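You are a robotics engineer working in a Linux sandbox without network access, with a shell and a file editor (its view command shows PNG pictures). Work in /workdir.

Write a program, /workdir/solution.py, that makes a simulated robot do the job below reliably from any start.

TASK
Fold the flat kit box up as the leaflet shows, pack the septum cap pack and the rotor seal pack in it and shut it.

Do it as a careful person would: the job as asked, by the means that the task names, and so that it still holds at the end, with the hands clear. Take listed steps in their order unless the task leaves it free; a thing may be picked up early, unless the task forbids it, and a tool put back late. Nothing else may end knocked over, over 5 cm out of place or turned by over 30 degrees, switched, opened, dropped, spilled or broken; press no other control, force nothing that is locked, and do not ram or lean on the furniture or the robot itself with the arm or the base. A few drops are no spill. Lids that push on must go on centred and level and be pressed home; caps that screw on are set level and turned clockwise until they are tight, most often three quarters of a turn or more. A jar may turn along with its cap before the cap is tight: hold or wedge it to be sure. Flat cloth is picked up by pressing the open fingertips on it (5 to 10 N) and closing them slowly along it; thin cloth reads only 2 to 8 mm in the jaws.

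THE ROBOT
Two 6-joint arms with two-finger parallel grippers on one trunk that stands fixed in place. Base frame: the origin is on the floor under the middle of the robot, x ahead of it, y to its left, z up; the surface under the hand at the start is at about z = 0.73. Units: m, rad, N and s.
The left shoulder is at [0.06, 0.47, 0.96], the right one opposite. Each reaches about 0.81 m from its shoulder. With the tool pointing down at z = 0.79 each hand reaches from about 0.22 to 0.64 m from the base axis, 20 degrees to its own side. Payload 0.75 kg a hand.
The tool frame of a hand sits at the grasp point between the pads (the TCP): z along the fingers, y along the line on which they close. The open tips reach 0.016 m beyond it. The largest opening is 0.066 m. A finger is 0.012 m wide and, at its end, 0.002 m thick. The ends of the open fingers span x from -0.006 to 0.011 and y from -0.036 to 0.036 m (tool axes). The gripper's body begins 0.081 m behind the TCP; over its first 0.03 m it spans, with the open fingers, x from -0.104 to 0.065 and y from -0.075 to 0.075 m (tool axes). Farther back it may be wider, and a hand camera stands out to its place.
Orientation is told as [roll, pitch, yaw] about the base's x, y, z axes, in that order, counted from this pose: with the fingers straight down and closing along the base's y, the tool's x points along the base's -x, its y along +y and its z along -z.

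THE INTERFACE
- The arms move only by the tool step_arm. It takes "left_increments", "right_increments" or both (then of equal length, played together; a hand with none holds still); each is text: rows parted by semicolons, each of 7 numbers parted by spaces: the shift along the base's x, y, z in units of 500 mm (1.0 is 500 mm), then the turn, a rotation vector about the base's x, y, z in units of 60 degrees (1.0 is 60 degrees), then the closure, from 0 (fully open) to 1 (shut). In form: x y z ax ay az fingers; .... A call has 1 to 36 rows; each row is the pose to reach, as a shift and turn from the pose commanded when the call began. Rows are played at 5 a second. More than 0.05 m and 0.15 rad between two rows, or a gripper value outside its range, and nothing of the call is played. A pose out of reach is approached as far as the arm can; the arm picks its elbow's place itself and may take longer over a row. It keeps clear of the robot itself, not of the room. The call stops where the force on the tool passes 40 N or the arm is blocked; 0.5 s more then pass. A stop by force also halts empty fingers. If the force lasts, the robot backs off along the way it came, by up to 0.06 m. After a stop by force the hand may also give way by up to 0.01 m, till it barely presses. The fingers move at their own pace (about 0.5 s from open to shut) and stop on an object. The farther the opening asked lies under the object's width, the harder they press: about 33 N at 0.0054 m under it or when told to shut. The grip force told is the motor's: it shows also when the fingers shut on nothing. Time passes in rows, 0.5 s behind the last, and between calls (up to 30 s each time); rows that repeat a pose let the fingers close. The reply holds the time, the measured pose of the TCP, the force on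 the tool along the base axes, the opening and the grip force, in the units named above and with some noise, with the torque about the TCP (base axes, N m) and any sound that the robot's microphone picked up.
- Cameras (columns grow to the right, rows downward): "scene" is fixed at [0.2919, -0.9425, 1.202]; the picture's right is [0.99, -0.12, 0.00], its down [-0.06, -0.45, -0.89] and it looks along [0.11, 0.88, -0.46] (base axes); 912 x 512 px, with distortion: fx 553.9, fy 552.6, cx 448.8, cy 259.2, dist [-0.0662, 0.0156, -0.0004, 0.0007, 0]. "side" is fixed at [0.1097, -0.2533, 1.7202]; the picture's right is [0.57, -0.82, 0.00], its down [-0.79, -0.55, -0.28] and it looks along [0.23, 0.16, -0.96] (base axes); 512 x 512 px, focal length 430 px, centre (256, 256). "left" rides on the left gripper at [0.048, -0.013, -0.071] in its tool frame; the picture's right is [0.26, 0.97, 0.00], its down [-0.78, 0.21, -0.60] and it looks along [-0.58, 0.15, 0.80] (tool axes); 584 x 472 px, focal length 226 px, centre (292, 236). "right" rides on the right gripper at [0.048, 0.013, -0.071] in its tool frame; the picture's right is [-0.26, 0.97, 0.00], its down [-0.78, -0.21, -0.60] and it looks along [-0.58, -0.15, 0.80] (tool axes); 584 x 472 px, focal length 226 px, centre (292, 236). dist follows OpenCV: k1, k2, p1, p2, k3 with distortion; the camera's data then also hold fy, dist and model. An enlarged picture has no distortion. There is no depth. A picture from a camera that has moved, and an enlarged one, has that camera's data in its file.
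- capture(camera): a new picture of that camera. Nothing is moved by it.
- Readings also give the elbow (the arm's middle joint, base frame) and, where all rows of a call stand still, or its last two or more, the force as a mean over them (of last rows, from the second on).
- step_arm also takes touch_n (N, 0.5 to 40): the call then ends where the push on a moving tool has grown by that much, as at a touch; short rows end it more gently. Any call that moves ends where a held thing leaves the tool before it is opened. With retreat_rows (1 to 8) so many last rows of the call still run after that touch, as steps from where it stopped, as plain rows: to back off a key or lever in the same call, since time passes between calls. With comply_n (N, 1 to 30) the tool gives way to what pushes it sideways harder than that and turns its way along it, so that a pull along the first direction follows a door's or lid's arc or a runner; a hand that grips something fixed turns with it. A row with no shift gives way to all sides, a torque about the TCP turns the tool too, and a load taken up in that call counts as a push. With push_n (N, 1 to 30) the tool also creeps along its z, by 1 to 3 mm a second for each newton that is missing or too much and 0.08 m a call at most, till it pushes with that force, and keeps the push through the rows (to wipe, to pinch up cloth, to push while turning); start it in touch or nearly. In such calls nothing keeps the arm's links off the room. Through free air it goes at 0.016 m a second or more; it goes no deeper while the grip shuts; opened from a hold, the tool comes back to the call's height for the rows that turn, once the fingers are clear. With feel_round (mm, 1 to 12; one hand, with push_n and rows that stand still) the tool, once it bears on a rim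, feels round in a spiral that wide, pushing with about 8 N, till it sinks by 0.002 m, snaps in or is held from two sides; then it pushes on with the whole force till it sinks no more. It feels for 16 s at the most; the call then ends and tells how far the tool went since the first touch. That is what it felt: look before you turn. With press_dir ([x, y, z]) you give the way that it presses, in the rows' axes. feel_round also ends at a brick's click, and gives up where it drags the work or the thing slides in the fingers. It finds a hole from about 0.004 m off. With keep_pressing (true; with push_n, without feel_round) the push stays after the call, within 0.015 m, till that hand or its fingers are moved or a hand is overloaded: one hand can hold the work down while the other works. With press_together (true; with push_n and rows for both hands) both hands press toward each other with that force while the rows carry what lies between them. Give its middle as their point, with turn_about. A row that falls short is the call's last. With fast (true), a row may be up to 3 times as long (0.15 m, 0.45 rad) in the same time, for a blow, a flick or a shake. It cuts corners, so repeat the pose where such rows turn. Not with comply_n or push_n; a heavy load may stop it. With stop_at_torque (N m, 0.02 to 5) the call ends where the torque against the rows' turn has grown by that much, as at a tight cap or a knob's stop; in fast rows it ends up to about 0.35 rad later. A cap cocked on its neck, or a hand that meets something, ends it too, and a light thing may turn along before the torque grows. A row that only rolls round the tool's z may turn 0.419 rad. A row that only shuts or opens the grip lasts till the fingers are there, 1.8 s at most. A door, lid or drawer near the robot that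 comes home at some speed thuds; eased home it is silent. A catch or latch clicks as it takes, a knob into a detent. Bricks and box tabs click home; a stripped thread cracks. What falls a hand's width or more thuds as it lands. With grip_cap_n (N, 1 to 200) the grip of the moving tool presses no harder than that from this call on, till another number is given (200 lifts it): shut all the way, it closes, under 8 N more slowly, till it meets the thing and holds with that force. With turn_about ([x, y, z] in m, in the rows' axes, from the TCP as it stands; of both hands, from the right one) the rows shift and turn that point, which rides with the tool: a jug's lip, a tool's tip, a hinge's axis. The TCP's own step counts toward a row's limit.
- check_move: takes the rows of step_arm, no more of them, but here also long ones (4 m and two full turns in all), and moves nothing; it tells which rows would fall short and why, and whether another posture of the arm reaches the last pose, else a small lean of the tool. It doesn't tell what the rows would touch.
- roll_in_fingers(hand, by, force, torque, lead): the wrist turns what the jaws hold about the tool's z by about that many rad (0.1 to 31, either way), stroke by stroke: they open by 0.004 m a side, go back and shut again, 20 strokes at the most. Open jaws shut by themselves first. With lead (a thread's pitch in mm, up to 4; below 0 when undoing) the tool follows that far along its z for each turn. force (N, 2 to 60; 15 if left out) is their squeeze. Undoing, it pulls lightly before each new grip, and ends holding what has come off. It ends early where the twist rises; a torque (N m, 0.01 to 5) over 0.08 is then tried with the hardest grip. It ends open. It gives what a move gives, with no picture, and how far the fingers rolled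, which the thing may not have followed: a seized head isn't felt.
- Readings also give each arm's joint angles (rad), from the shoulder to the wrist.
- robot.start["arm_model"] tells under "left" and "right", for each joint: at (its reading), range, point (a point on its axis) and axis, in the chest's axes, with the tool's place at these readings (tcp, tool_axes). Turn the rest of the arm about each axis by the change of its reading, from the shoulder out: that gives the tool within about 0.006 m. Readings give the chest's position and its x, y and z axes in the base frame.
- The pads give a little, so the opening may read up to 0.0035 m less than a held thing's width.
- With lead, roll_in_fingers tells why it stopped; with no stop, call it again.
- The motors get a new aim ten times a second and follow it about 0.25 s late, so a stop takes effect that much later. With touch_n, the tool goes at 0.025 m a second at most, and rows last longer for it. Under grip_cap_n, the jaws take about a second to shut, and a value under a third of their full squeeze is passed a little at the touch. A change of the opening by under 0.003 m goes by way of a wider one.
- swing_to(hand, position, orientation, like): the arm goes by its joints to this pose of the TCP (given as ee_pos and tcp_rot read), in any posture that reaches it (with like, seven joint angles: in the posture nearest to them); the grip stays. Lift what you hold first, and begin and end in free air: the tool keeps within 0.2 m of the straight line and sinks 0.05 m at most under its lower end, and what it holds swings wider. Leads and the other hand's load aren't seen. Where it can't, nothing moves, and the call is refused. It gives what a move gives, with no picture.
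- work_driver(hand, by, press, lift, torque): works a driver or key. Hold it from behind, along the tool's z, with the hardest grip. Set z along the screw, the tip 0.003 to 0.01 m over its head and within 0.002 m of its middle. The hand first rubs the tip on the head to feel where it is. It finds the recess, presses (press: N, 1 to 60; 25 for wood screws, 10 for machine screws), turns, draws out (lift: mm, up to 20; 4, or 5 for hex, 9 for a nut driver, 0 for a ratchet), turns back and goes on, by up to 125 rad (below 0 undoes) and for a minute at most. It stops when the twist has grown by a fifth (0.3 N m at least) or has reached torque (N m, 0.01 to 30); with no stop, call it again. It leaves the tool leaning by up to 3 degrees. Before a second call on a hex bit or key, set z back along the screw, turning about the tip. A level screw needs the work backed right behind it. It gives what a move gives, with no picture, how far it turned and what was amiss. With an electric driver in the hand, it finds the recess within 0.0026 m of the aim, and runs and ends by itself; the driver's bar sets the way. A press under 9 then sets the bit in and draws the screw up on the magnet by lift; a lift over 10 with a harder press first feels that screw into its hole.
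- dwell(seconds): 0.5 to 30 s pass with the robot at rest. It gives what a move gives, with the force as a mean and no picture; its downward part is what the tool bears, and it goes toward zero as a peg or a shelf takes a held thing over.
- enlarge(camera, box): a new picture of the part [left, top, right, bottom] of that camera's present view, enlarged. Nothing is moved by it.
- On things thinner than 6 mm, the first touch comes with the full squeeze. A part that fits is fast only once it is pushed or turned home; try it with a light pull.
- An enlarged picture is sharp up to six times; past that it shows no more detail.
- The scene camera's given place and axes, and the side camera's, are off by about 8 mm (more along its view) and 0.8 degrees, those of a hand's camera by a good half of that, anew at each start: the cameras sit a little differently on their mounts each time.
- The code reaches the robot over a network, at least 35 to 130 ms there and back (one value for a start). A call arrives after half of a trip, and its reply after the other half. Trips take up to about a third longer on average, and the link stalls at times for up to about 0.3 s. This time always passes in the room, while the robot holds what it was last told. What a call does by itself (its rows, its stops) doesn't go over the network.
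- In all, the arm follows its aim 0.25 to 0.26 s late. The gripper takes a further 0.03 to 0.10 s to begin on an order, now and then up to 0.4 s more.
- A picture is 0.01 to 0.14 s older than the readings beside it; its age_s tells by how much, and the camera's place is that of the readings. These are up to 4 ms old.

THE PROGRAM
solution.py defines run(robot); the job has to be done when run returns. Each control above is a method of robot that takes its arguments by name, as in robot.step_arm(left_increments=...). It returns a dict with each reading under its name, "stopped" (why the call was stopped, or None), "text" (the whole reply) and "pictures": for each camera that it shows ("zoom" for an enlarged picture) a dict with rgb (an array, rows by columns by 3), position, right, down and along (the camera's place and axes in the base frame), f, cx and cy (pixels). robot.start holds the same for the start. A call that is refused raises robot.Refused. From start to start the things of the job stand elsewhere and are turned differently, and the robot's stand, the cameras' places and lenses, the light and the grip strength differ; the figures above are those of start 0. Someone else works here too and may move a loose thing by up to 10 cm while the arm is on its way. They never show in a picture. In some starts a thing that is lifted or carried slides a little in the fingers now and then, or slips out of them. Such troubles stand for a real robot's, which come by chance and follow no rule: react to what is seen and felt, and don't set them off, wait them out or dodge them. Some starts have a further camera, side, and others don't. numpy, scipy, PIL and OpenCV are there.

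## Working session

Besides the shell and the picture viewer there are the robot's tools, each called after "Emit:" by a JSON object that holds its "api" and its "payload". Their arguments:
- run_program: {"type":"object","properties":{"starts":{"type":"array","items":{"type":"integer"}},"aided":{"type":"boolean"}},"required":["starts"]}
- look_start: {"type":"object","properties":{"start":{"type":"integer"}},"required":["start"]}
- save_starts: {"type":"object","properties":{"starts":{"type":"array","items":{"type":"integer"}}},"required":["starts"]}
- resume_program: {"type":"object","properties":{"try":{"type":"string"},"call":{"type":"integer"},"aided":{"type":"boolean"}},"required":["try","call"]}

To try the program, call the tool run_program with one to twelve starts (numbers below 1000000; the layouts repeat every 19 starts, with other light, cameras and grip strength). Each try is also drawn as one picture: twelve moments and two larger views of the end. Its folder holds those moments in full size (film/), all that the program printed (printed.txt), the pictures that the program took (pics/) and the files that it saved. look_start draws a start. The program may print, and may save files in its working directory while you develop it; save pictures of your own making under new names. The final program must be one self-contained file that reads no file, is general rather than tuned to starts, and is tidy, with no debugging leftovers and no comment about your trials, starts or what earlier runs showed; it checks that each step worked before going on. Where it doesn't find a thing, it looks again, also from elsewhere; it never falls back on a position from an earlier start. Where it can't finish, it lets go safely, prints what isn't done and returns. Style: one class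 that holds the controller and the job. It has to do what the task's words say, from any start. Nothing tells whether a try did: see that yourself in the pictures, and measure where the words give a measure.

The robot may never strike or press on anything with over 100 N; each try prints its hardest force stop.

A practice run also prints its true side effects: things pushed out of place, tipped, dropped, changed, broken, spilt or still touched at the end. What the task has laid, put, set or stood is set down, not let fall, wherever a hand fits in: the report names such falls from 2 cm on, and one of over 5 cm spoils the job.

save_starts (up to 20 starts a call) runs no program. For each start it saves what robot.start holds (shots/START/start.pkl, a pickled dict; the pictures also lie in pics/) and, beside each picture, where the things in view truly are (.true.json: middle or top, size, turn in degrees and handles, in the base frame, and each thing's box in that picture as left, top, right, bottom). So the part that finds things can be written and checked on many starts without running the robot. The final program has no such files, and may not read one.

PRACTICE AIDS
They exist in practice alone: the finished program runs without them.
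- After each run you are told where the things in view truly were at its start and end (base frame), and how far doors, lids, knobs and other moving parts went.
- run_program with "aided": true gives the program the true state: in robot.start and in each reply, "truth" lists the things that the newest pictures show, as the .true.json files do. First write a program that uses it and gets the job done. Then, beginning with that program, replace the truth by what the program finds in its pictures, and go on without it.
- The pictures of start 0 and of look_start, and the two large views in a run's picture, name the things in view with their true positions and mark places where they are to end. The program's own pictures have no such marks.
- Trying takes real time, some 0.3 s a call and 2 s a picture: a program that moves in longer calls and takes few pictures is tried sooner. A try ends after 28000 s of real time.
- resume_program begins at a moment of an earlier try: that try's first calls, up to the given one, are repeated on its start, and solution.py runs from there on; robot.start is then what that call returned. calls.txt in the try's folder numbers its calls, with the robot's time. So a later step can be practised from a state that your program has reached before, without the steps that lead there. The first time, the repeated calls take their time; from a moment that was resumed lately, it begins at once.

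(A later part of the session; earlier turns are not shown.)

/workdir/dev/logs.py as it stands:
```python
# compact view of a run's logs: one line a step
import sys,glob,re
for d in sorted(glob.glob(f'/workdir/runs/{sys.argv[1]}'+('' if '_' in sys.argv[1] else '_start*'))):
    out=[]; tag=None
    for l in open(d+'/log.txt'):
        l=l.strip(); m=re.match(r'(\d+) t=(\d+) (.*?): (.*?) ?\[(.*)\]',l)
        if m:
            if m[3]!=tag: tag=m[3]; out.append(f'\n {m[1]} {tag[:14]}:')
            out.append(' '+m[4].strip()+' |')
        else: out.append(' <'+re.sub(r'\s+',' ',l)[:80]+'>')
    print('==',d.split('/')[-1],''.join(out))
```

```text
truly, at the end (base frame, m): flat kit box middle [0.394, 0.043, 0.731], turned 177.0 degrees; septum cap pack middle [0.426, 0.043, 0.745], turned -94.0 degrees; flat kit box inside top [0.394, 0.042, 0.733], turned 177.0 degrees; rotor seal pack middle [0.361, 0.045, 0.744], turned -93.0 degrees; flat kit box wall top middle [0.398, 0.112, 0.78], turned to 88.3 degrees (shut 90.0, open 0.0); flat kit box right front ear middle [0.346, 0.115, 0.756], turned to 89.6 degrees (shut 90.0, open 0.0); flat kit box front wall middle [0.398, 0.115, 0.756], turned to 89.4 degrees (shut 90.0, open 0.0); flat kit box inner wall middle [0.398, 0.108, 0.756], turned to 90.8 degrees (shut 90.0, open 0.0); flat kit box lid flap middle [0.398, 0.104, 0.757], turned to 85.7 degrees (shut 90.0, open 0.0); flat kit box left front ear middle [0.45, 0.109, 0.756], turned to 89.6 degrees (shut 90.0, open 0.0); flat kit box right side middle [0.313, 0.048, 0.756], turned to 89.6 degrees (shut 90.0, open 0.0); flat kit box right lid wing middle [0.317, 0.043, 0.76], turned to 90.6 degrees (shut 90.0, open 0.0); flat kit box lid middle [0.394, 0.036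, 0.778], turned to 93.9 degrees (shut 90.0, open 0.0); flat kit box back wall middle [0.39, -0.029, 0.756], turned to 87.5 degrees (shut 90.0, open 0.0); flat kit box right back ear middle [0.336, -0.022, 0.756], turned to 89.4 degrees (shut 90.0, open 0.0); flat kit box left back ear middle [0.445, -0.028, 0.756], turned to 89.4 degrees (shut 90.0, open 0.0)
truly, parts that move: flat kit box right side turns from 90 (shut) to 0 (open) degrees: -0 at the start, -0 to 160.5 on the way, 89.6 at the end; flat kit box back wall turns from 90 (shut) to 0 (open) degrees: -0 at the start, -1.8 to 90.5 on the way, 87.5 at the end; flat kit box right back ear turns from 90 (shut) to 0 (open) degrees: 0 at the start, -77.1 to 169.5 on the way, 89.4 at the end; flat kit box front wall turns from 90 (shut) to 0 (open) degrees: -0 at the start, -0.3 to 90.6 on the way, 89.4 at the end; flat kit box right front ear turns from 90 (shut) to 0 (open) degrees: -0 at the start, -77.1 to 170.3 on the way, 89.6 at the end; flat kit box left side turns from 90 (shut) to 0 (open) degrees: -0 at the start, -0 to 161.3 on the way, 89.6 at the end; flat kit box wall top turns from 90 (shut) to 0 (open) degrees: -0 at the start, -0.2 to 90.5 on the way, 88.3 at the end; flat kit box lid turns from 90 (shut) to 0 (open) degrees: -0 at the start, -0.2 to 94.1 on the way, 93.9 at the end
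Interrupted: stopped in row 13 (right hand): the force on the tool passed its limit at 40 N (the readings are from after the stop); the commanded pose is now the measured one
The box is folded, packed and shut.

start 72: the program ran to its end; ended at 1136 s after 549 calls; force stops 1, the hardest at 40 N; side effects: none; picture: runs/065_start72/film.png
truly, at the start (base frame, m): flat kit box middle [0.457, -0.07, 0.731], turned -169.0 degrees; septum cap pack middle [0.431, 0.152, 0.742], turned 116.0 degrees; flat kit box inside top [0.457, -0.072, 0.733], turned -169.0 degrees; rotor seal pack middle [0.559, 0.223, 0.741], turned -54.0 degrees; flat kit box right side middle [0.353, -0.09, 0.731], turned to -0.0 degrees (shut 90.0, open 0.0); flat kit box right front ear middle [0.334, 0.006, 0.731], turned to -0.0 degrees (shut 90.0, open 0.0); flat kit box right back ear middle [0.371, -0.183, 0.731], turned to 0.0 degrees (shut 90.0, open 0.0); flat kit box front wall middle [0.438, 0.024, 0.731], turned to -0.0 degrees (shut 90.0, open 0.0); flat kit box wall top middle [0.433, 0.051, 0.731], turned to -0.0 degrees (shut 90.0, open 0.0); flat kit box back wall middle [0.475, -0.164, 0.731], turned to 0.0 degrees (shut 90.0, open 0.0); flat kit box inner wall middle [0.428, 0.078, 0.731], turned to -0.0 degrees (shut 90.0, open 0.0); flat kit box right lid wing middle [0.399, -0.274, 0.731], turned to 0.0 degrees (shut 90.0, open 0.0); flat kit box left side middle [0.56, -0.05, 0.731], turned to -0.0 degrees (shut 90.0, open 0.0); flat kit box left front ear middle [0.542, 0.046, 0.732], turned to -0.0 degrees (shut 90.0, open 0.0); flat kit box lid middle [0.492, -0.253, 0.731], turned to 0.0 degrees (shut 90.0, open 0.0); flat kit box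 left back ear middle [0.578, -0.143, 0.731], turned to 0.0 degrees (shut 90.0, open 0.0)
truly, at the end (base frame, m): flat kit box middle [0.392, 0.043, 0.731], turned 179.0 degrees; septum cap pack middle [0.424, 0.044, 0.745], turned -93.0 degrees; flat kit box inside top [0.392, 0.042, 0.733], turned 179.0 degrees; rotor seal pack middle [0.358, 0.043, 0.744], turned -91.0 degrees; flat kit box wall top middle [0.394, 0.112, 0.78], turned to 88.2 degrees (shut 90.0, open 0.0); flat kit box right front ear middle [0.341, 0.112, 0.756], turned to 89.6 degrees (shut 90.0, open 0.0); flat kit box front wall middle [0.394, 0.115, 0.756], turned to 89.4 degrees (shut 90.0, open 0.0); flat kit box inner wall middle [0.393, 0.108, 0.756], turned to 90.9 degrees (shut 90.0, open 0.0); flat kit box lid flap middle [0.393, 0.103, 0.756], turned to 85.7 degrees (shut 90.0, open 0.0); flat kit box left front ear middle [0.446, 0.111, 0.755], turned to 89.6 degrees (shut 90.0, open 0.0); flat kit box lid middle [0.392, 0.036, 0.778], turned to 94.0 degrees (shut 90.0, open 0.0); flat kit box right side middle [0.311, 0.045, 0.756], turned to 89.7 degrees (shut 90.0, open 0.0); flat kit box right lid wing middle [0.315, 0.04, 0.759], turned to 89.5 degrees (shut 90.0, open 0.0); flat kit box right back ear middle [0.337, -0.024, 0.756], turned to 90.5 degrees (shut 90.0, open 0.0); flat kit box back wall middle [0.391, -0.029, 0.756], turned to 87.6 degrees (shut 90.0, open 0.0); flat kit box left lid wing middle [0.468, 0.037, 0.76], turned to 94.7 degrees (shut 90.0, open 0.0)
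truly, parts that move: flat kit box right side turns from 90 (shut) to 0 (open) degrees: -0 at the start, -0 to 161.3 on the way, 89.7 at the end; flat kit box right front ear turns from 90 (shut) to 0 (open) degrees: -0 at the start, -78.9 to 171.5 on the way, 89.6 at the end; flat kit box right back ear turns from 90 (shut) to 0 (open) degrees: 0 at the start, -78.9 to 171 on the way, 90.5 at the end; flat kit box front wall turns from 90 (shut) to 0 (open) degrees: -0 at the start, -0.2 to 90.7 on the way, 89.4 at the end; flat kit box wall top turns from 90 (shut) to 0 (open) degrees: -0 at the start, -0.4 to 90.5 on the way, 88.2 at the end; flat kit box back wall turns from 90 (shut) to 0 (open) degrees: 0 at the start, -1 to 90.6 on the way, 87.6 at the end; flat kit box inner wall turns from 90 (shut) to 0 (open) degrees: -0 at the start, -0 to 135.6 on the way, 90.9 at the end; flat kit box right lid wing turns from 90 (shut) to 0 (open) degrees: 0 at the start, 0 to 172 on the way, 89.5 at the end
Interrupted: stopped in row 20 (right hand): the force on the tool passed its limit at 40 N (the readings are from after the stop); the commanded pose is now the measured one
The box is folded, packed and shut.

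start 73: the program ran to its end; ended at 1161 s after 566 calls; force stops 3, the hardest at 44 N; side effects: none; picture: runs/065_start73/film.png
truly, at the start (base frame, m): flat kit box middle [0.486, -0.168, 0.731], turned -177.0 degrees; septum cap pack middle [0.399, 0.053, 0.742], turned -108.0 degrees; flat kit box inside top [0.486, -0.169, 0.733], turned -177.0 degrees; rotor seal pack middle [0.312, 0.101, 0.741], turned -106.0 degrees; flat kit box right side middle [0.38, -0.173, 0.731], turned to -0.0 degrees (shut 90.0, open 0.0); flat kit box right front ear middle [0.375, -0.076, 0.731], turned to -0.0 degrees (shut 90.0, open 0.0); flat kit box right back ear middle [0.386, -0.268, 0.731], turned to 0.0 degrees (shut 90.0, open 0.0); flat kit box front wall middle [0.481, -0.072, 0.731], turned to -0.0 degrees (shut 90.0, open 0.0); flat kit box wall top middle [0.479, -0.045, 0.731], turned to -0.0 degrees (shut 90.0, open 0.0); flat kit box back wall middle [0.491, -0.263, 0.731], turned to -0.0 degrees (shut 90.0, open 0.0); flat kit box inner wall middle [0.478, -0.018, 0.731], turned to 0.0 degrees (shut 90.0, open 0.0); flat kit box right lid wing middle [0.401, -0.362, 0.731], turned to 0.0 degrees (shut 90.0, open 0.0); flat kit box lid middle [0.496, -0.354, 0.731], turned to 0.0 degrees (shut 90.0, open 0.0); flat kit box left side middle [0.591, -0.162, 0.731], turned to -0.0 degrees (shut 90.0, open 0.0); flat kit box left front ear middle [0.586, -0.064, 0.731], turned to -0.0 degrees (shut 90.0, open 0.0); flat kit box left back ear middle [0.596, -0.257, 0.731], turned to 0.0 degrees (shut 90.0, open 0.0)
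truly, at the end (base frame, m): flat kit box middle [0.402, 0.043, 0.731], turned 175.0 degrees; septum cap pack middle [0.435, 0.041, 0.745], turned -94.0 degrees; flat kit box inside top [0.402, 0.041, 0.733], turned 175.0 degrees; rotor seal pack middle [0.37, 0.046, 0.744], turned 86.0 degrees; flat kit box wall top middle [0.407, 0.111, 0.78], turned to 89.6 degrees (shut 90.0, open 0.0); flat kit box right front ear middle [0.355, 0.115, 0.756], turned to 89.6 degrees (shut 90.0, open 0.0); flat kit box front wall middle [0.407, 0.115, 0.756], turned to 89.4 degrees (shut 90.0, open 0.0); flat kit box inner wall middle [0.407, 0.108, 0.756], turned to 89.5 degrees (shut 90.0, open 0.0); flat kit box lid flap middle [0.407, 0.104, 0.754], turned to 86.3 degrees (shut 90.0, open 0.0); flat kit box left front ear middle [0.459, 0.107, 0.756], turned to 89.6 degrees (shut 90.0, open 0.0); flat kit box right side middle [0.32, 0.049, 0.756], turned to 89.5 degrees (shut 90.0, open 0.0); flat kit box right lid wing middle [0.325, 0.045, 0.758], turned to 90.0 degrees (shut 90.0, open 0.0); flat kit box lid middle [0.401, 0.037, 0.777], turned to 93.7 degrees (shut 90.0, open 0.0); flat kit box back wall middle [0.396, -0.029, 0.756], turned to 88.9 degrees (shut 90.0, open 0.0); flat kit box right back ear middle [0.342, -0.021, 0.756], turned to 89.5 degrees (shut 90.0, open 0.0); flat kit box left back ear middle [0.451, -0.029, 0.756], turned to 90.0 degrees (shut 90.0, open 0.0)
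truly, parts that move: flat kit box right side turns from 90 (shut) to 0 (open) degrees: -0 at the start, -0 to 161.2 on the way, 89.5 at the end; flat kit box right front ear turns from 90 (shut) to 0 (open) degrees: -0 at the start, -78.8 to 170.9 on the way, 89.6 at the end; flat kit box right back ear turns from 90 (shut) to 0 (open) degrees: 0 at the start, -78.8 to 170.9 on the way, 89.5 at the end; flat kit box front wall turns from 90 (shut) to 0 (open) degrees: -0 at the start, -0.3 to 90.6 on the way, 89.4 at the end; flat kit box wall top turns from 90 (shut) to 0 (open) degrees: -0 at the start, -0.1 to 91.9 on the way, 89.6 at the end; flat kit box back wall turns from 90 (shut) to 0 (open) degrees: -0 at the start, -1.1 to 90.5 on the way, 88.9 at the end; flat kit box inner wall turns from 90 (shut) to 0 (open) degrees: 0 at the start, 0 to 132.7 on the way, 89.5 at the end; flat kit box right lid wing turns from 90 (shut) to 0 (open) degrees: 0 at the start, 0 to 172 on the way, 90 at the end
Interrupted: stopped in row 2 (right hand): the force on the tool passed its limit at 40 N (the readings are from after the stop); the commanded pose is now the measured one
Interrupted: stopped in row 1 (right hand): the force on the tool passed its limit at 44 N (the readings are from after the stop); the commanded pose is now the measured one
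Interrupted: stopped in row 2 (right hand): the force on the tool passed its limit at 44 N (the readings are from after the stop); the commanded pose is now the measured one
The box is folded, packed and shut.

start 74: the program ran to its end; ended at 1119 s after 556 calls; force stops 4, the hardest at 42 N; side effects: none; picture: runs/065_start74/film.png
truly, at the start (base frame, m): flat kit box middle [0.353, -0.066, 0.731], turned -174.0 degrees; septum cap pack middle [0.425, 0.221, 0.742], turned -114.0 degrees; flat kit box inside top [0.353, -0.068, 0.733], turned -174.0 degrees; rotor seal pack middle [0.517, 0.133, 0.741], turned 91.0 degrees; flat kit box inner wall middle [0.337, 0.083, 0.731], turned to 0.0 degrees (shut 90.0, open 0.0); flat kit box wall top middle [0.34, 0.056, 0.731], turned to -0.0 degrees (shut 90.0, open 0.0); flat kit box front wall middle [0.343, 0.029, 0.731], turned to -0.0 degrees (shut 90.0, open 0.0); flat kit box back wall middle [0.363, -0.162, 0.731], turned to -0.0 degrees (shut 90.0, open 0.0); flat kit box right front ear middle [0.238, 0.019, 0.731], turned to -0.0 degrees (shut 90.0, open 0.0); flat kit box left front ear middle [0.448, 0.042, 0.731], turned to -0.0 degrees (shut 90.0, open 0.0); flat kit box right back ear middle [0.258, -0.172, 0.731], turned to 0.0 degrees (shut 90.0, open 0.0); flat kit box right side middle [0.248, -0.078, 0.731], turned to 0.0 degrees (shut 90.0, open 0.0); flat kit box lid middle [0.373, -0.252, 0.731], turned to -0.0 degrees (shut 90.0, open 0.0); flat kit box left back ear middle [0.468, -0.15, 0.731], turned to 0.0 degrees (shut 90.0, open 0.0); flat kit box right lid wing middle [0.278, -0.265, 0.731], turned to 0.0 degrees (shut 90.0, open 0.0); flat kit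 box left side middle [0.458, -0.055, 0.731], turned to -0.0 degrees (shut 90.0, open 0.0)
truly, at the end (base frame, m): flat kit box middle [0.391, 0.041, 0.731], turned 179.0 degrees; septum cap pack middle [0.422, 0.042, 0.745], turned 89.0 degrees; flat kit box inside top [0.391, 0.04, 0.733], turned 179.0 degrees; rotor seal pack middle [0.358, 0.039, 0.744], turned 89.0 degrees; flat kit box wall top middle [0.392, 0.11, 0.78], turned to 89.3 degrees (shut 90.0, open 0.0); flat kit box right front ear middle [0.339, 0.11, 0.756], turned to 89.6 degrees (shut 90.0, open 0.0); flat kit box front wall middle [0.392, 0.113, 0.756], turned to 89.4 degrees (shut 90.0, open 0.0); flat kit box inner wall middle [0.392, 0.106, 0.756], turned to 89.9 degrees (shut 90.0, open 0.0); flat kit box lid flap middle [0.392, 0.102, 0.76], turned to 87.0 degrees (shut 90.0, open 0.0); flat kit box left front ear middle [0.444, 0.109, 0.756], turned to 89.6 degrees (shut 90.0, open 0.0); flat kit box lid middle [0.391, 0.034, 0.779], turned to 92.6 degrees (shut 90.0, open 0.0); flat kit box right lid wing middle [0.314, 0.038, 0.761], turned to 90.7 degrees (shut 90.0, open 0.0); flat kit box right side middle [0.309, 0.042, 0.756], turned to 89.5 degrees (shut 90.0, open 0.0); flat kit box right back ear middle [0.336, -0.027, 0.756], turned to 89.4 degrees (shut 90.0, open 0.0); flat kit box back wall middle [0.39, -0.031, 0.756], turned to 87.4 degrees (shut 90.0, open 0.0); flat kit box left lid wing middle [0.466, 0.036, 0.761], turned to 95.1 degrees (shut 90.0, open 0.0)
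truly, parts that move: flat kit box inner wall turns from 90 (shut) to 0 (open) degrees: 0 at the start, 0 to 126.4 on the way, 89.9 at the end; flat kit box wall top turns from 90 (shut) to 0 (open) degrees: -0 at the start, -0 to 90.8 on the way, 89.3 at the end; flat kit box front wall turns from 90 (shut) to 0 (open) degrees: -0 at the start, -0.3 to 90.7 on the way, 89.4 at the end; flat kit box back wall turns from 90 (shut) to 0 (open) degrees: -0 at the start, -0.9 to 90.5 on the way, 87.4 at the end; flat kit box right front ear turns from 90 (shut) to 0 (open) degrees: -0 at the start, -78.9 to 170.7 on the way, 89.6 at the end; flat kit box left front ear turns from 90 (shut) to 0 (open) degrees: -0 at the start, -78.8 to 169.5 on the way, 89.6 at the end; flat kit box right back ear turns from 90 (shut) to 0 (open) degrees: 0 at the start, -78.9 to 166.7 on the way, 89.4 at the end; flat kit box right side turns from 90 (shut) to 0 (open) degrees: 0 at the start, 0 to 161.5 on the way, 89.5 at the end
Interrupted: stopped in row 1 (right hand): the force on the tool passed its limit at 40 N (the readings are from after the stop); the commanded pose is now the measured one
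Interrupted: stopped in row 27 (right hand): the force on the tool passed its limit at 40 N (the readings are from after the stop); the commanded pose is now the measured one
Interrupted: stopped in row 2 (right hand): the force on the tool passed its limit at 42 N (the readings are from after the stop); the commanded pose is now the measured one
Interrupted: stopped in row 2 (right hand): the force on the tool passed its limit at 40 N (the readings are from after the stop); the commanded pose is now the measured one
The box is folded, packed and shut.

start 77: the program ran to its end; ended at 1064 s after 486 calls; force stops 1, the hardest at 44 N; side effects: none; picture: runs/065_start77/film.png
truly, at the start (base frame, m): flat kit box middle [0.268, -0.072, 0.731], turned -156.0 degrees; septum cap pack middle [0.282, 0.207, 0.742], turned -74.0 degrees; flat kit box inside top [0.269, -0.073, 0.733], turned -156.0 degrees; rotor seal pack middle [0.413, 0.157, 0.741], turned -144.0 degrees; flat kit box left side middle [0.365, -0.03, 0.731], turned to -0.0 degrees (shut 90.0, open 0.0); flat kit box left back ear middle [0.403, -0.117, 0.731], turned to 0.0 degrees (shut 90.0, open 0.0); flat kit box left front ear middle [0.326, 0.06, 0.731], turned to -0.0 degrees (shut 90.0, open 0.0); flat kit box back wall middle [0.307, -0.16, 0.731], turned to -0.0 degrees (shut 90.0, open 0.0); flat kit box front wall middle [0.23, 0.016, 0.731], turned to -0.0 degrees (shut 90.0, open 0.0); flat kit box wall top middle [0.219, 0.041, 0.731], turned to -0.0 degrees (shut 90.0, open 0.0); flat kit box inner wall middle [0.208, 0.066, 0.731], turned to 0.0 degrees (shut 90.0, open 0.0); flat kit box left lid wing middle [0.431, -0.207, 0.731], turned to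 0.0 degrees (shut 90.0, open 0.0); flat kit box right side middle [0.172, -0.114, 0.731], turned to 0.0 degrees (shut 90.0, open 0.0); flat kit box lid middle [0.343, -0.243, 0.731], turned to 0.0 degrees (shut 90.0, open 0.0); flat kit box right back ear middle [0.21, -0.201, 0.731], turned to 0.0 degrees (shut 90.0, open 0.0); flat kit box right lid wing middle [0.257, -0.283, 0.731], turned to 0.0 degrees (shut 90.0, open 0.0)
truly, at the end (base frame, m): flat kit box middle [0.387, 0.045, 0.731], turned 179.0 degrees; septum cap pack middle [0.426, 0.04, 0.745], turned -96.0 degrees; flat kit box inside top [0.387, 0.043, 0.733], turned 179.0 degrees; rotor seal pack middle [0.354, 0.048, 0.744], turned 89.0 degrees; flat kit box wall top middle [0.388, 0.113, 0.78], turned to 88.4 degrees (shut 90.0, open 0.0); flat kit box front wall middle [0.388, 0.116, 0.756], turned to 89.4 degrees (shut 90.0, open 0.0); flat kit box inner wall middle [0.388, 0.109, 0.756], turned to 90.8 degrees (shut 90.0, open 0.0); flat kit box lid flap middle [0.387, 0.105, 0.753], turned to 85.4 degrees (shut 90.0, open 0.0); flat kit box left front ear middle [0.44, 0.112, 0.756], turned to 89.6 degrees (shut 90.0, open 0.0); leaflet middle [0.61, -0.239, 0.863], turned -103.0 degrees; flat kit box lid middle [0.387, 0.038, 0.776], turned to 94.4 degrees (shut 90.0, open 0.0); flat kit box right side middle [0.305, 0.046, 0.756], turned to 89.6 degrees (shut 90.0, open 0.0); flat kit box right lid wing middle [0.31, 0.041, 0.758], turned to 90.5 degrees (shut 90.0, open 0.0); flat kit box right back ear middle [0.331, -0.023, 0.756], turned to 89.5 degrees (shut 90.0, open 0.0); flat kit box back wall middle [0.386, -0.028, 0.756], turned to 88.4 degrees (shut 90.0, open 0.0); flat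 kit box left lid wing middle [0.462, 0.039, 0.758], turned to 95.3 degrees (shut 90.0, open 0.0)
truly, parts that move: flat kit box left side turns from 90 (shut) to 0 (open) degrees: -0 at the start, -0 to 161.4 on the way, 89.6 at the end; flat kit box left back ear turns from 90 (shut) to 0 (open) degrees: 0 at the start, -78.9 to 169.9 on the way, 89.7 at the end; flat kit box left front ear turns from 90 (shut) to 0 (open) degrees: -0 at the start, -78.9 to 165.6 on the way, 89.6 at the end; flat kit box back wall turns from 90 (shut) to 0 (open) degrees: -0 at the start, -0.8 to 90.5 on the way, 88.4 at the end; flat kit box front wall turns from 90 (shut) to 0 (open) degrees: -0 at the start, -0.3 to 90.9 on the way, 89.4 at the end; flat kit box wall top turns from 90 (shut) to 0 (open) degrees: -0 at the start, -0.2 to 90.5 on the way, 88.4 at the end; flat kit box inner wall turns from 90 (shut) to 0 (open) degrees: 0 at the start, 0 to 125.3 on the way, 90.8 at the end; flat kit box left lid wing turns from 90 (shut) to 0 (open) degrees: 0 at the start, 0 to 172 on the way, 95.3 at the end
Interrupted: stopped in row 2 (right hand): the force on the tool passed its limit at 44 N (the readings are from after the stop); the commanded pose is now the measured one
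The box is folded, packed and shut.

start 79: the program ran to its end; ended at 1052 s after 501 calls; force stops 1, the hardest at 45 N; side effects: none; picture: runs/065_start79/film.png
truly, at the start (base frame, m): flat kit box middle [0.435, -0.11, 0.731], turned -158.0 degrees; septum cap pack middle [0.421, 0.172, 0.742], turned -133.0 degrees; flat kit box inside top [0.436, -0.112, 0.733], turned -158.0 degrees; rotor seal pack middle [0.609, 0.12, 0.741], turned -55.0 degrees; flat kit box right side middle [0.338, -0.15, 0.731], turned to -0.0 degrees (shut 90.0, open 0.0); flat kit box right front ear middle [0.301, -0.059, 0.731], turned to -0.0 degrees (shut 90.0, open 0.0); flat kit box right back ear middle [0.374, -0.238, 0.731], turned to 0.0 degrees (shut 90.0, open 0.0); flat kit box front wall middle [0.399, -0.021, 0.731], turned to -0.0 degrees (shut 90.0, open 0.0); flat kit box wall top middle [0.389, 0.004, 0.731], turned to -0.0 degrees (shut 90.0, open 0.0); flat kit box inner wall middle [0.379, 0.029, 0.731], turned to 0.0 degrees (shut 90.0, open 0.0); flat kit box back wall middle [0.471, -0.199, 0.731], turned to -0.0 degrees (shut 90.0, open 0.0); flat kit box right lid wing middle [0.419, -0.321, 0.731], turned to 0.0 degrees (shut 90.0, open 0.0); flat kit box left side middle [0.533, -0.07, 0.731], turned to -0.0 degrees (shut 90.0, open 0.0); flat kit box lid middle [0.506, -0.283, 0.731], turned to -0.0 degrees (shut 90.0, open 0.0); flat kit box left front ear middle [0.497, 0.02, 0.731], turned to -0.0 degrees (shut 90.0, open 0.0); flat kit box left back ear middle [0.569, -0.158, 0.731], turned to 0.0 degrees (shut 90.0, open 0.0)
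truly, at the end (base frame, m): flat kit box middle [0.391, 0.038, 0.731], turned 180.0 degrees; septum cap pack middle [0.429, 0.039, 0.745], turned -91.0 degrees; flat kit box inside top [0.391, 0.037, 0.733], turned 180.0 degrees; rotor seal pack middle [0.364, 0.04, 0.744], turned -91.0 degrees; flat kit box wall top middle [0.392, 0.107, 0.78], turned to 88.9 degrees (shut 90.0, open 0.0); flat kit box right front ear middle [0.339, 0.107, 0.756], turned to 89.6 degrees (shut 90.0, open 0.0); flat kit box front wall middle [0.392, 0.11, 0.756], turned to 89.4 degrees (shut 90.0, open 0.0); flat kit box inner wall middle [0.392, 0.103, 0.756], turned to 90.3 degrees (shut 90.0, open 0.0); flat kit box lid flap middle [0.392, 0.098, 0.754], turned to 84.7 degrees (shut 90.0, open 0.0); flat kit box left front ear middle [0.444, 0.107, 0.756], turned to 89.6 degrees (shut 90.0, open 0.0); flat kit box lid middle [0.391, 0.031, 0.776], turned to 95.0 degrees (shut 90.0, open 0.0); flat kit box right side middle [0.31, 0.039, 0.756], turned to 89.7 degrees (shut 90.0, open 0.0); flat kit box right lid wing middle [0.314, 0.034, 0.758], turned to 89.9 degrees (shut 90.0, open 0.0); flat kit box right back ear middle [0.336, -0.03, 0.756], turned to 89.5 degrees (shut 90.0, open 0.0); flat kit box back wall middle [0.391, -0.034, 0.756], turned to 87.6 degrees (shut 90.0, open 0.0); flat kit box left back ear middle [0.446, -0.03, 0.756], turned to 90.1 degrees (shut 90.0, open 0.0)
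truly, parts that move: flat kit box right side turns from 90 (shut) to 0 (open) degrees: -0 at the start, -0 to 160.7 on the way, 89.7 at the end; flat kit box right front ear turns from 90 (shut) to 0 (open) degrees: -0 at the start, -77.3 to 171.2 on the way, 89.6 at the end; flat kit box right back ear turns from 90 (shut) to 0 (open) degrees: 0 at the start, -77.2 to 168.1 on the way, 89.5 at the end; flat kit box front wall turns from 90 (shut) to 0 (open) degrees: -0 at the start, -0.2 to 90.7 on the way, 89.4 at the end; flat kit box wall top turns from 90 (shut) to 0 (open) degrees: -0 at the start, -0.3 to 90.6 on the way, 88.9 at the end; flat kit box inner wall turns from 90 (shut) to 0 (open) degrees: 0 at the start, 0 to 124.3 on the way, 90.3 at the end; flat kit box back wall turns from 90 (shut) to 0 (open) degrees: -0 at the start, -1 to 90.5 on the way, 87.6 at the end; flat kit box right lid wing turns from 90 (shut) to 0 (open) degrees: 0 at the start, 0 to 172 on the way, 89.9 at the end
Interrupted: stopped in row 2 (right hand): the force on the tool passed its limit at 45 N (the readings are from after the stop); the commanded pose is now the measured one
The box is folded, packed and shut.

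start 86: the program ran to its end; ended at 1152 s after 567 calls; force stops 6, the hardest at 49 N; side effects: none; picture: runs/065_start86/film.png
truly, at the start (base frame, m): flat kit box middle [0.459, -0.098, 0.731], turned -159.0 degrees; septum cap pack middle [0.424, 0.173, 0.742], turned -160.0 degrees; flat kit box inside top [0.46, -0.1, 0.733], turned -159.0 degrees; rotor seal pack middle [0.634, 0.172, 0.741], turned -68.0 degrees; flat kit box inner wall middle [0.405, 0.042, 0.731], turned to 0.0 degrees (shut 90.0, open 0.0); flat kit box right side middle [0.361, -0.136, 0.731], turned to -0.0 degrees (shut 90.0, open 0.0); flat kit box right front ear middle [0.326, -0.045, 0.731], turned to -0.0 degrees (shut 90.0, open 0.0); flat kit box wall top middle [0.415, 0.016, 0.731], turned to -0.0 degrees (shut 90.0, open 0.0); flat kit box right back ear middle [0.395, -0.225, 0.731], turned to 0.0 degrees (shut 90.0, open 0.0); flat kit box front wall middle [0.425, -0.009, 0.731], turned to -0.0 degrees (shut 90.0, open 0.0); flat kit box left front ear middle [0.523, 0.03, 0.731], turned to -0.0 degrees (shut 90.0, open 0.0); flat kit box back wall middle [0.494, -0.188, 0.731], turned to -0.0 degrees (shut 90.0, open 0.0); flat kit box right lid wing middle [0.439, -0.309, 0.731], turned to 0.0 degrees (shut 90.0, open 0.0); flat kit box lid middle [0.526, -0.272, 0.731], turned to -0.0 degrees (shut 90.0, open 0.0); flat kit box left side middle [0.558, -0.06, 0.731], turned to -0.0 degrees (shut 90.0, open 0.0); flat kit box left back ear middle [0.592, -0.149, 0.731], turned to 0.0 degrees (shut 90.0, open 0.0)
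truly, at the end (base frame, m): flat kit box middle [0.391, 0.035, 0.731], turned 178.0 degrees; septum cap pack middle [0.422, 0.034, 0.745], turned -92.0 degrees; flat kit box inside top [0.391, 0.033, 0.733], turned 178.0 degrees; rotor seal pack middle [0.36, 0.034, 0.744], turned -91.0 degrees; flat kit box wall top middle [0.393, 0.103, 0.78], turned to 89.4 degrees (shut 90.0, open 0.0); flat kit box right front ear middle [0.34, 0.104, 0.756], turned to 89.6 degrees (shut 90.0, open 0.0); flat kit box front wall middle [0.393, 0.106, 0.756], turned to 89.4 degrees (shut 90.0, open 0.0); flat kit box inner wall middle [0.393, 0.099, 0.756], turned to 89.8 degrees (shut 90.0, open 0.0); flat kit box lid flap middle [0.392, 0.095, 0.76], turned to 87.1 degrees (shut 90.0, open 0.0); flat kit box left front ear middle [0.445, 0.101, 0.756], turned to 89.6 degrees (shut 90.0, open 0.0); flat kit box lid middle [0.391, 0.027, 0.78], turned to 92.5 degrees (shut 90.0, open 0.0); flat kit box right lid wing middle [0.314, 0.032, 0.761], turned to 90.5 degrees (shut 90.0, open 0.0); flat kit box right side middle [0.309, 0.037, 0.756], turned to 89.5 degrees (shut 90.0, open 0.0); flat kit box right back ear middle [0.334, -0.032, 0.756], turned to 89.4 degrees (shut 90.0, open 0.0); flat kit box back wall middle [0.389, -0.038, 0.756], turned to 87.4 degrees (shut 90.0, open 0.0); flat kit box left lid wing middle [0.466, 0.028, 0.762], turned to 96.0 degrees (shut 90.0, open 0.0)
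truly, parts that move: flat kit box inner wall turns from 90 (shut) to 0 (open) degrees: 0 at the start, 0 to 126.6 on the way, 89.8 at the end; flat kit box right side turns from 90 (shut) to 0 (open) degrees: -0 at the start, -0 to 161.8 on the way, 89.5 at the end; flat kit box right front ear turns from 90 (shut) to 0 (open) degrees: -0 at the start, -78.9 to 172 on the way, 89.6 at the end; flat kit box wall top turns from 90 (shut) to 0 (open) degrees: -0 at the start, -1.8 to 90.9 on the way, 89.4 at the end; flat kit box right back ear turns from 90 (shut) to 0 (open) degrees: 0 at the start, -78.9 to 167 on the way, 89.4 at the end; flat kit box front wall turns from 90 (shut) to 0 (open) degrees: -0 at the start, -0.3 to 90.9 on the way, 89.4 at the end; flat kit box left front ear turns from 90 (shut) to 0 (open) degrees: -0 at the start, -78.9 to 170.4 on the way, 89.6 at the end; flat kit box back wall turns from 90 (shut) to 0 (open) degrees: -0 at the start, -0.8 to 90.5 on the way, 87.4 at the end
Interrupted: stopped in row 5 (right hand): the force on the tool passed its limit at 40 N (the readings are from after the stop); the commanded pose is now the measured one
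Interrupted: stopped in row 2 (right hand): the force on the tool passed its limit at 41 N (the readings are from after the stop); the commanded pose is now the measured one
Interrupted: stopped in row 28 (right hand): the force on the tool passed its limit at 40 N (the readings are from after the stop); the commanded pose is now the measured one
Interrupted: stopped in row 2 (left hand): the force on the tool passed its limit at 43 N (the readings are from after the stop); the commanded pose is now the measured one
Interrupted: stopped in row 2 (right hand): the force on the tool passed its limit at 49 N (the readings are from after the stop); the commanded pose is now the measured one
Interrupted: stopped in row 2 (right hand): the force on the tool passed its limit at 41 N (the readings are from after the stop); the commanded pose is now the measured one
The box is folded, packed and shut.

start 94: the program ran to its end; ended at 1205 s after 576 calls; force stops 1, the hardest at 40 N; side effects: none; picture: runs/065_start94/film.png
truly, at the start (base frame, m): flat kit box middle [0.43, -0.132, 0.731], turned -155.0 degrees; septum cap pack middle [0.432, 0.195, 0.742], turned -142.0 degrees; flat kit box inside top [0.43, -0.133, 0.733], turned -155.0 degrees; rotor seal pack middle [0.567, 0.091, 0.741], turned -169.0 degrees; flat kit box right side middle [0.334, -0.176, 0.731], turned to -0.0 degrees (shut 90.0, open 0.0); flat kit box right front ear middle [0.293, -0.088, 0.731], turned to -0.0 degrees (shut 90.0, open 0.0); flat kit box front wall middle [0.389, -0.045, 0.731], turned to -0.0 degrees (shut 90.0, open 0.0); flat kit box right back ear middle [0.374, -0.263, 0.731], turned to 0.0 degrees (shut 90.0, open 0.0); flat kit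 box wall top middle [0.378, -0.02, 0.731], turned to -0.0 degrees (shut 90.0, open 0.0); flat kit box inner wall middle [0.367, 0.004, 0.731], turned to 0.0 degrees (shut 90.0, open 0.0); flat kit box back wall middle [0.47, -0.219, 0.731], turned to -0.0 degrees (shut 90.0, open 0.0); flat kit box left side middle [0.526, -0.087, 0.731], turned to -0.0 degrees (shut 90.0, open 0.0); flat kit box left front ear middle [0.485, 0.001, 0.731], turned to -0.0 degrees (shut 90.0, open 0.0); flat kit box right lid wing middle [0.423, -0.344, 0.731], turned to 0.0 degrees (shut 90.0, open 0.0); flat kit box lid middle [0.508, -0.301, 0.731], turned to -0.0 degrees (shut 90.0, open 0.0); flat kit box left back ear middle [0.565, -0.174, 0.731], turned to 0.0 degrees (shut 90.0, open 0.0)
truly, at the end (base frame, m): flat kit box middle [0.388, 0.04, 0.731], turned 178.0 degrees; septum cap pack middle [0.424, 0.038, 0.745], turned 89.0 degrees; flat kit box inside top [0.388, 0.039, 0.733], turned 178.0 degrees; rotor seal pack middle [0.358, 0.046, 0.744], turned 87.0 degrees; flat kit box wall top middle [0.391, 0.109, 0.78], turned to 87.6 degrees (shut 90.0, open 0.0); flat kit box right front ear middle [0.339, 0.111, 0.756], turned to 89.6 degrees (shut 90.0, open 0.0); flat kit box front wall middle [0.391, 0.112, 0.756], turned to 89.4 degrees (shut 90.0, open 0.0); flat kit box inner wall middle [0.391, 0.105, 0.756], turned to 91.6 degrees (shut 90.0, open 0.0); flat kit box lid flap middle [0.391, 0.1, 0.755], turned to 85.3 degrees (shut 90.0, open 0.0); flat kit box left front ear middle [0.443, 0.107, 0.756], turned to 89.6 degrees (shut 90.0, open 0.0); flat kit box right side middle [0.307, 0.044, 0.756], turned to 89.7 degrees (shut 90.0, open 0.0); flat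 kit box lid middle [0.388, 0.033, 0.777], turned to 94.4 degrees (shut 90.0, open 0.0); flat kit box right lid wing middle [0.311, 0.039, 0.759], turned to 90.4 degrees (shut 90.0, open 0.0); flat kit box back wall middle [0.385, -0.032, 0.756], turned to 87.6 degrees (shut 90.0, open 0.0); flat kit box right back ear middle [0.331, -0.025, 0.756], turned to 90.3 degrees (shut 90.0, open 0.0); flat kit box left back ear middle [0.44, -0.03, 0.756], turned to 90.1 degrees (shut 90.0, open 0.0)
truly, parts that move: flat kit box right side turns from 90 (shut) to 0 (open) degrees: -0 at the start, -0 to 160.1 on the way, 89.7 at the end; flat kit box right front ear turns from 90 (shut) to 0 (open) degrees: -0 at the start, -75.6 to 170.7 on the way, 89.6 at the end; flat kit box front wall turns from 90 (shut) to 0 (open) degrees: -0 at the start, -0.2 to 90.7 on the way, 89.4 at the end; flat kit box right back ear turns from 90 (shut) to 0 (open) degrees: 0 at the start, -75.6 to 170.5 on the way, 90.3 at the end; flat kit box wall top turns from 90 (shut) to 0 (open) degrees: -0 at the start, -0.3 to 89.3 on the way, 87.6 at the end; flat kit box inner wall turns from 90 (shut) to 0 (open) degrees: 0 at the start, 0 to 128.6 on the way, 91.6 at the end; flat kit box back wall turns from 90 (shut) to 0 (open) degrees: -0 at the start, -0.9 to 90.5 on the way, 87.6 at the end; flat kit box left side turns from 90 (shut) to 0 (open) degrees: -0 at the start, -0 to 161.4 on the way, 89.7 at the end
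Interrupted: stopped in row 11 (left hand): the force on the tool passed its limit at 40 N (the readings are from after the stop); the commanded pose is now the measured one
The box is folded, packed and shut.
```

```bash
cd /workdir; ls; ls runs | tail -15; python dev/logs.py 065 | sed -E 's/ q[0-9]+//g' | grep -E "==|FAIL|ERR|GONE" | head -60
```

```text
dev
old
pics
runs
shots
solution.py
src
start0
tmp
064_start64
064_start65
064_start66
065_start68
065_start69
065_start70
065_start72
065_start73
065_start74
065_start77
065_start79
065_start86
065_start94
dry2_start0
dry_start0
== 065_start68 
 44 survey: | <PACK sep [229 298 77] v3> <PACK rot [368 339 -13] v15> <FAIL 74 the rotor seal pack is not seen locate/locate> <PACK rot [368 337 -10] v16> <FAIL 109 the rotor seal pack is not seen locate/locate>
== 065_start69 
 239 near back ear : nbe=66 | <FAIL 241 row 14 (right hand): 40 N (the re fold_ear/flatten_ear> fs=89 | <TEXT 257 stopped in row 16 (right hand): the held thing left the tool; the comma> nbe=90 |
 274 far front ear : ffe=92 | <FAIL 281 row 12 (left hand): 40 N (the rea fold_ear/flatten_ear>
 470 raise the back: lid=24 | back=39 | <PACK sep [578 181 0]> <THERE 0.62 [0 1]> <PACK sep [424 45 -91] ERR[ 4. -3. -1.]>
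 534 shut the lid: back=88 lid=94 (ERR flap-24) | <ALL DONE>
== 065_start70 
 159 far back ear i: | fbe=90 | <FAIL 178 row 13 (right hand): 40 N (the re fold_ear/flatten_ear>
 389 raise the back: lid=24 | back=40 lid=30 nw=91 | <PACK sep [307 258 4]> <THERE 0.82 [0 0]> <PACK sep [427 41 -90] ERR[ 5. -2. -0.]>
 453 shut the lid: back=88 lid=93 flap=61 (ERR flap-24) | <ALL DONE>
== 065_start72 
 370 flap up: flap=17 | | <FAIL 387 row 20 (right hand): 40 N (the re fold_on_lid/turn_over> | flap=13 | flap=67 |
 478 raise the back: lid=20 (ERR nw+7) | back=40 lid=24 (ERR nw+7) | <PACK sep [472 182 -89]> <THERE 0.79 [-2 0]> <PACK sep [429 44 -90] ERR[ 6. -1. 1.]>
 507 pack the septu: (ERR nw+7) | <PACK rot [561 222 -54]> <THERE 0.75 [0 0]> <PACK rot [359 42 -90]>
 522 pack the rotor: (ERR nw+6) |
 541 shut the lid: back=90 lid=91 (ERR flap-21 nw+6) | <ALL DONE>
== 065_start73 
 153 near side up: | <FAIL 159 row 2 (right hand): 40 N (the rea fold_side/crease> ns=17 | ns=83 nfe=-37 nbe=-36 | ns=91 nfe=-41 nbe=-41 |
 400 flap up: | | <FAIL 418 row 1 (right hand): 44 N (the rea fold_on_lid/crease> flap=16 | flap=64 |
 453 near wing up: | <FAIL 459 row 2 (right hand): 44 N (the rea fold_on_lid/crease> nw=17 | nw=93 |
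 495 raise the back: lid=23 | back=39 | <PACK sep [470 183 -89]> <THERE 0.83 [ 0 -1]> <PACK sep [435 43 -92] ERR[ 6. -1. -0.]>
 558 shut the lid: back=89 lid=93 (ERR flap-20) | <ALL DONE>
== 065_start74 
 152 near side up: | <FAIL 158 row 1 (right hand): 40 N (the rea fold_side/crease> ns=18 | <FAIL 174 row 27 (right hand): 40 N (the re fold_side/turn_over> ns=75 nfe=-10 nbe=-11 | | ns=88 nfe=-38 nbe=-40 |
 353 far wing up: | fw=9 | fw=97 | <FAIL 380 row 2 (right hand): 42 N (the rea fold_on_lid/crease>
 414 near wing up: | <FAIL 420 row 2 (right hand): 40 N (the rea fold_on_lid/crease> nw=17 | nw=98 |
 456 raise the back: lid=24 | back=39 | <PACK sep [432 221 66] v10> <THERE 0.65 [1 0]> <PACK sep [426 42 -89] v4 ERR[ 5. -2. 1.]>
 548 shut the lid: back=88 lid=92 (ERR flap-22) | <ALL DONE>
== 065_start77 
 329 flap up: | <FAIL 335 row 2 (right hand): 44 N (the rea fold_on_lid/crease> flap=17 | flap=61 |
 416 raise the back: lid=21 flap=65 | back=37 lid=25 | <PACK sep [577 181 0]> <THERE 0.83 [-1 0]> <PACK sep [423 41 -91] ERR[ 6. -2. -0.]>
 478 shut the lid: back=89 lid=94 (ERR flap-22) | <ALL DONE>
== 065_start79 
 343 flap up: | <FAIL 349 row 2 (right hand): 45 N (the rea fold_on_lid/crease> flap=17 | flap=67 |
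 429 raise the back: lid=22 | back=38 lid=26 nw=93 | <PACK sep [473 182 -90]> <THERE 0.66 [-1 0]> <PACK sep [422 40 -90] ERR[ 4. -2. -0.]>
 493 shut the lid: back=88 lid=94 flap=63 nbe=87 (ERR flap-22) | <ALL DONE>
== 065_start86 
 81 far side up: | <FAIL 84 row 5 (right hand): 40 N (the rea fold_side/crease> | | | fs=12 | fs=86 ffe=-37 fbe=-38 | fs=94 ffe=-41 fbe=-43 |
 157 near side up: | <FAIL 163 row 2 (right hand): 41 N (the rea fold_side/crease> ns=18 | <FAIL 179 row 28 (right hand): 40 N (the re fold_side/turn_over> ns=75 nfe=-9 nbe=-9 | | ns=88 nfe=-41 nbe=-39 |
 271 near front ear: nfe=92 | <FAIL 278 row 2 (left hand): 43 N (the read fold_front/crease>
 293 front: in=8 ns=84 | top=5 in=31 | front=46 in=24 (ERR in-7) | <TEXT 330 heard: click, click> front=89 top=92 in=90 ns=89 |
 351 far wing up: | fw=8 | fbe=84 fw=97 | <FAIL 378 row 2 (right hand): 49 N (the rea fold_on_lid/crease>
 413 near wing up: | <FAIL 419 row 2 (right hand): 41 N (the rea fold_on_lid/crease> nw=17 | flap=66 | nw=93 |
 466 raise the back: lid=21 | back=39 | <PACK sep [474 182 -90]> <THERE 0.84 [-2 -1]> <PACK sep [426 40 -89] ERR[ 4. -2. 1.]>
 495 pack the septu: | <PACK rot [634 181 -67]> <GONE 0.49 [-17 -83]> <PACK rot [619 100 -69] v2>
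 507 pack the rotor: | <PACK rot [617 100 -68]> <PACK rot [508 169 -68] v4> | <PACK rot [509 169 -68]> <THERE 0.75 [0 0]> <PACK rot [365 36 -90] ERR[ 3. -2. -1.]> |
 559 shut the lid: back=88 lid=92 (ERR flap-21) | <ALL DONE>
== 065_start94 
 44 survey: | <PACK sep [435 196 38] v3> <PACK rot [570 93 12] v9> <PACK sep [437 196 38]> <GONE 0.66 [-8 13]> <PACK sep [411 241 48] v2> <PACK rot [570 92 12] v4> <THERE 0.61 [0 1]> <PACK rot [480 170 -34] v13> |
 308 near front ear: fs=88 fbe=86 nfe=93 (ERR fbe-6) | <FAIL 314 row 11 (left hand): 40 N (the rea fold_front/crease>
 484 raise the back: lid=24 | back=36 lid=28 | <PACK sep [411 242 47]> <THERE 0.51 [-1 1]> <PACK sep [425 42 -88] ERR[ 5. -1. 1.]>
 513 pack the septu: | <PACK rot [483 169 -35] ERR[ 3. 1. -0.]> <THERE 0.67 [-3 0]> <PACK rot [362 45 -91] v14 ERR[ 2. -3. 1.]>
 568 shut the lid: back=90 lid=92 (ERR flap-21) | <ALL DONE>
```

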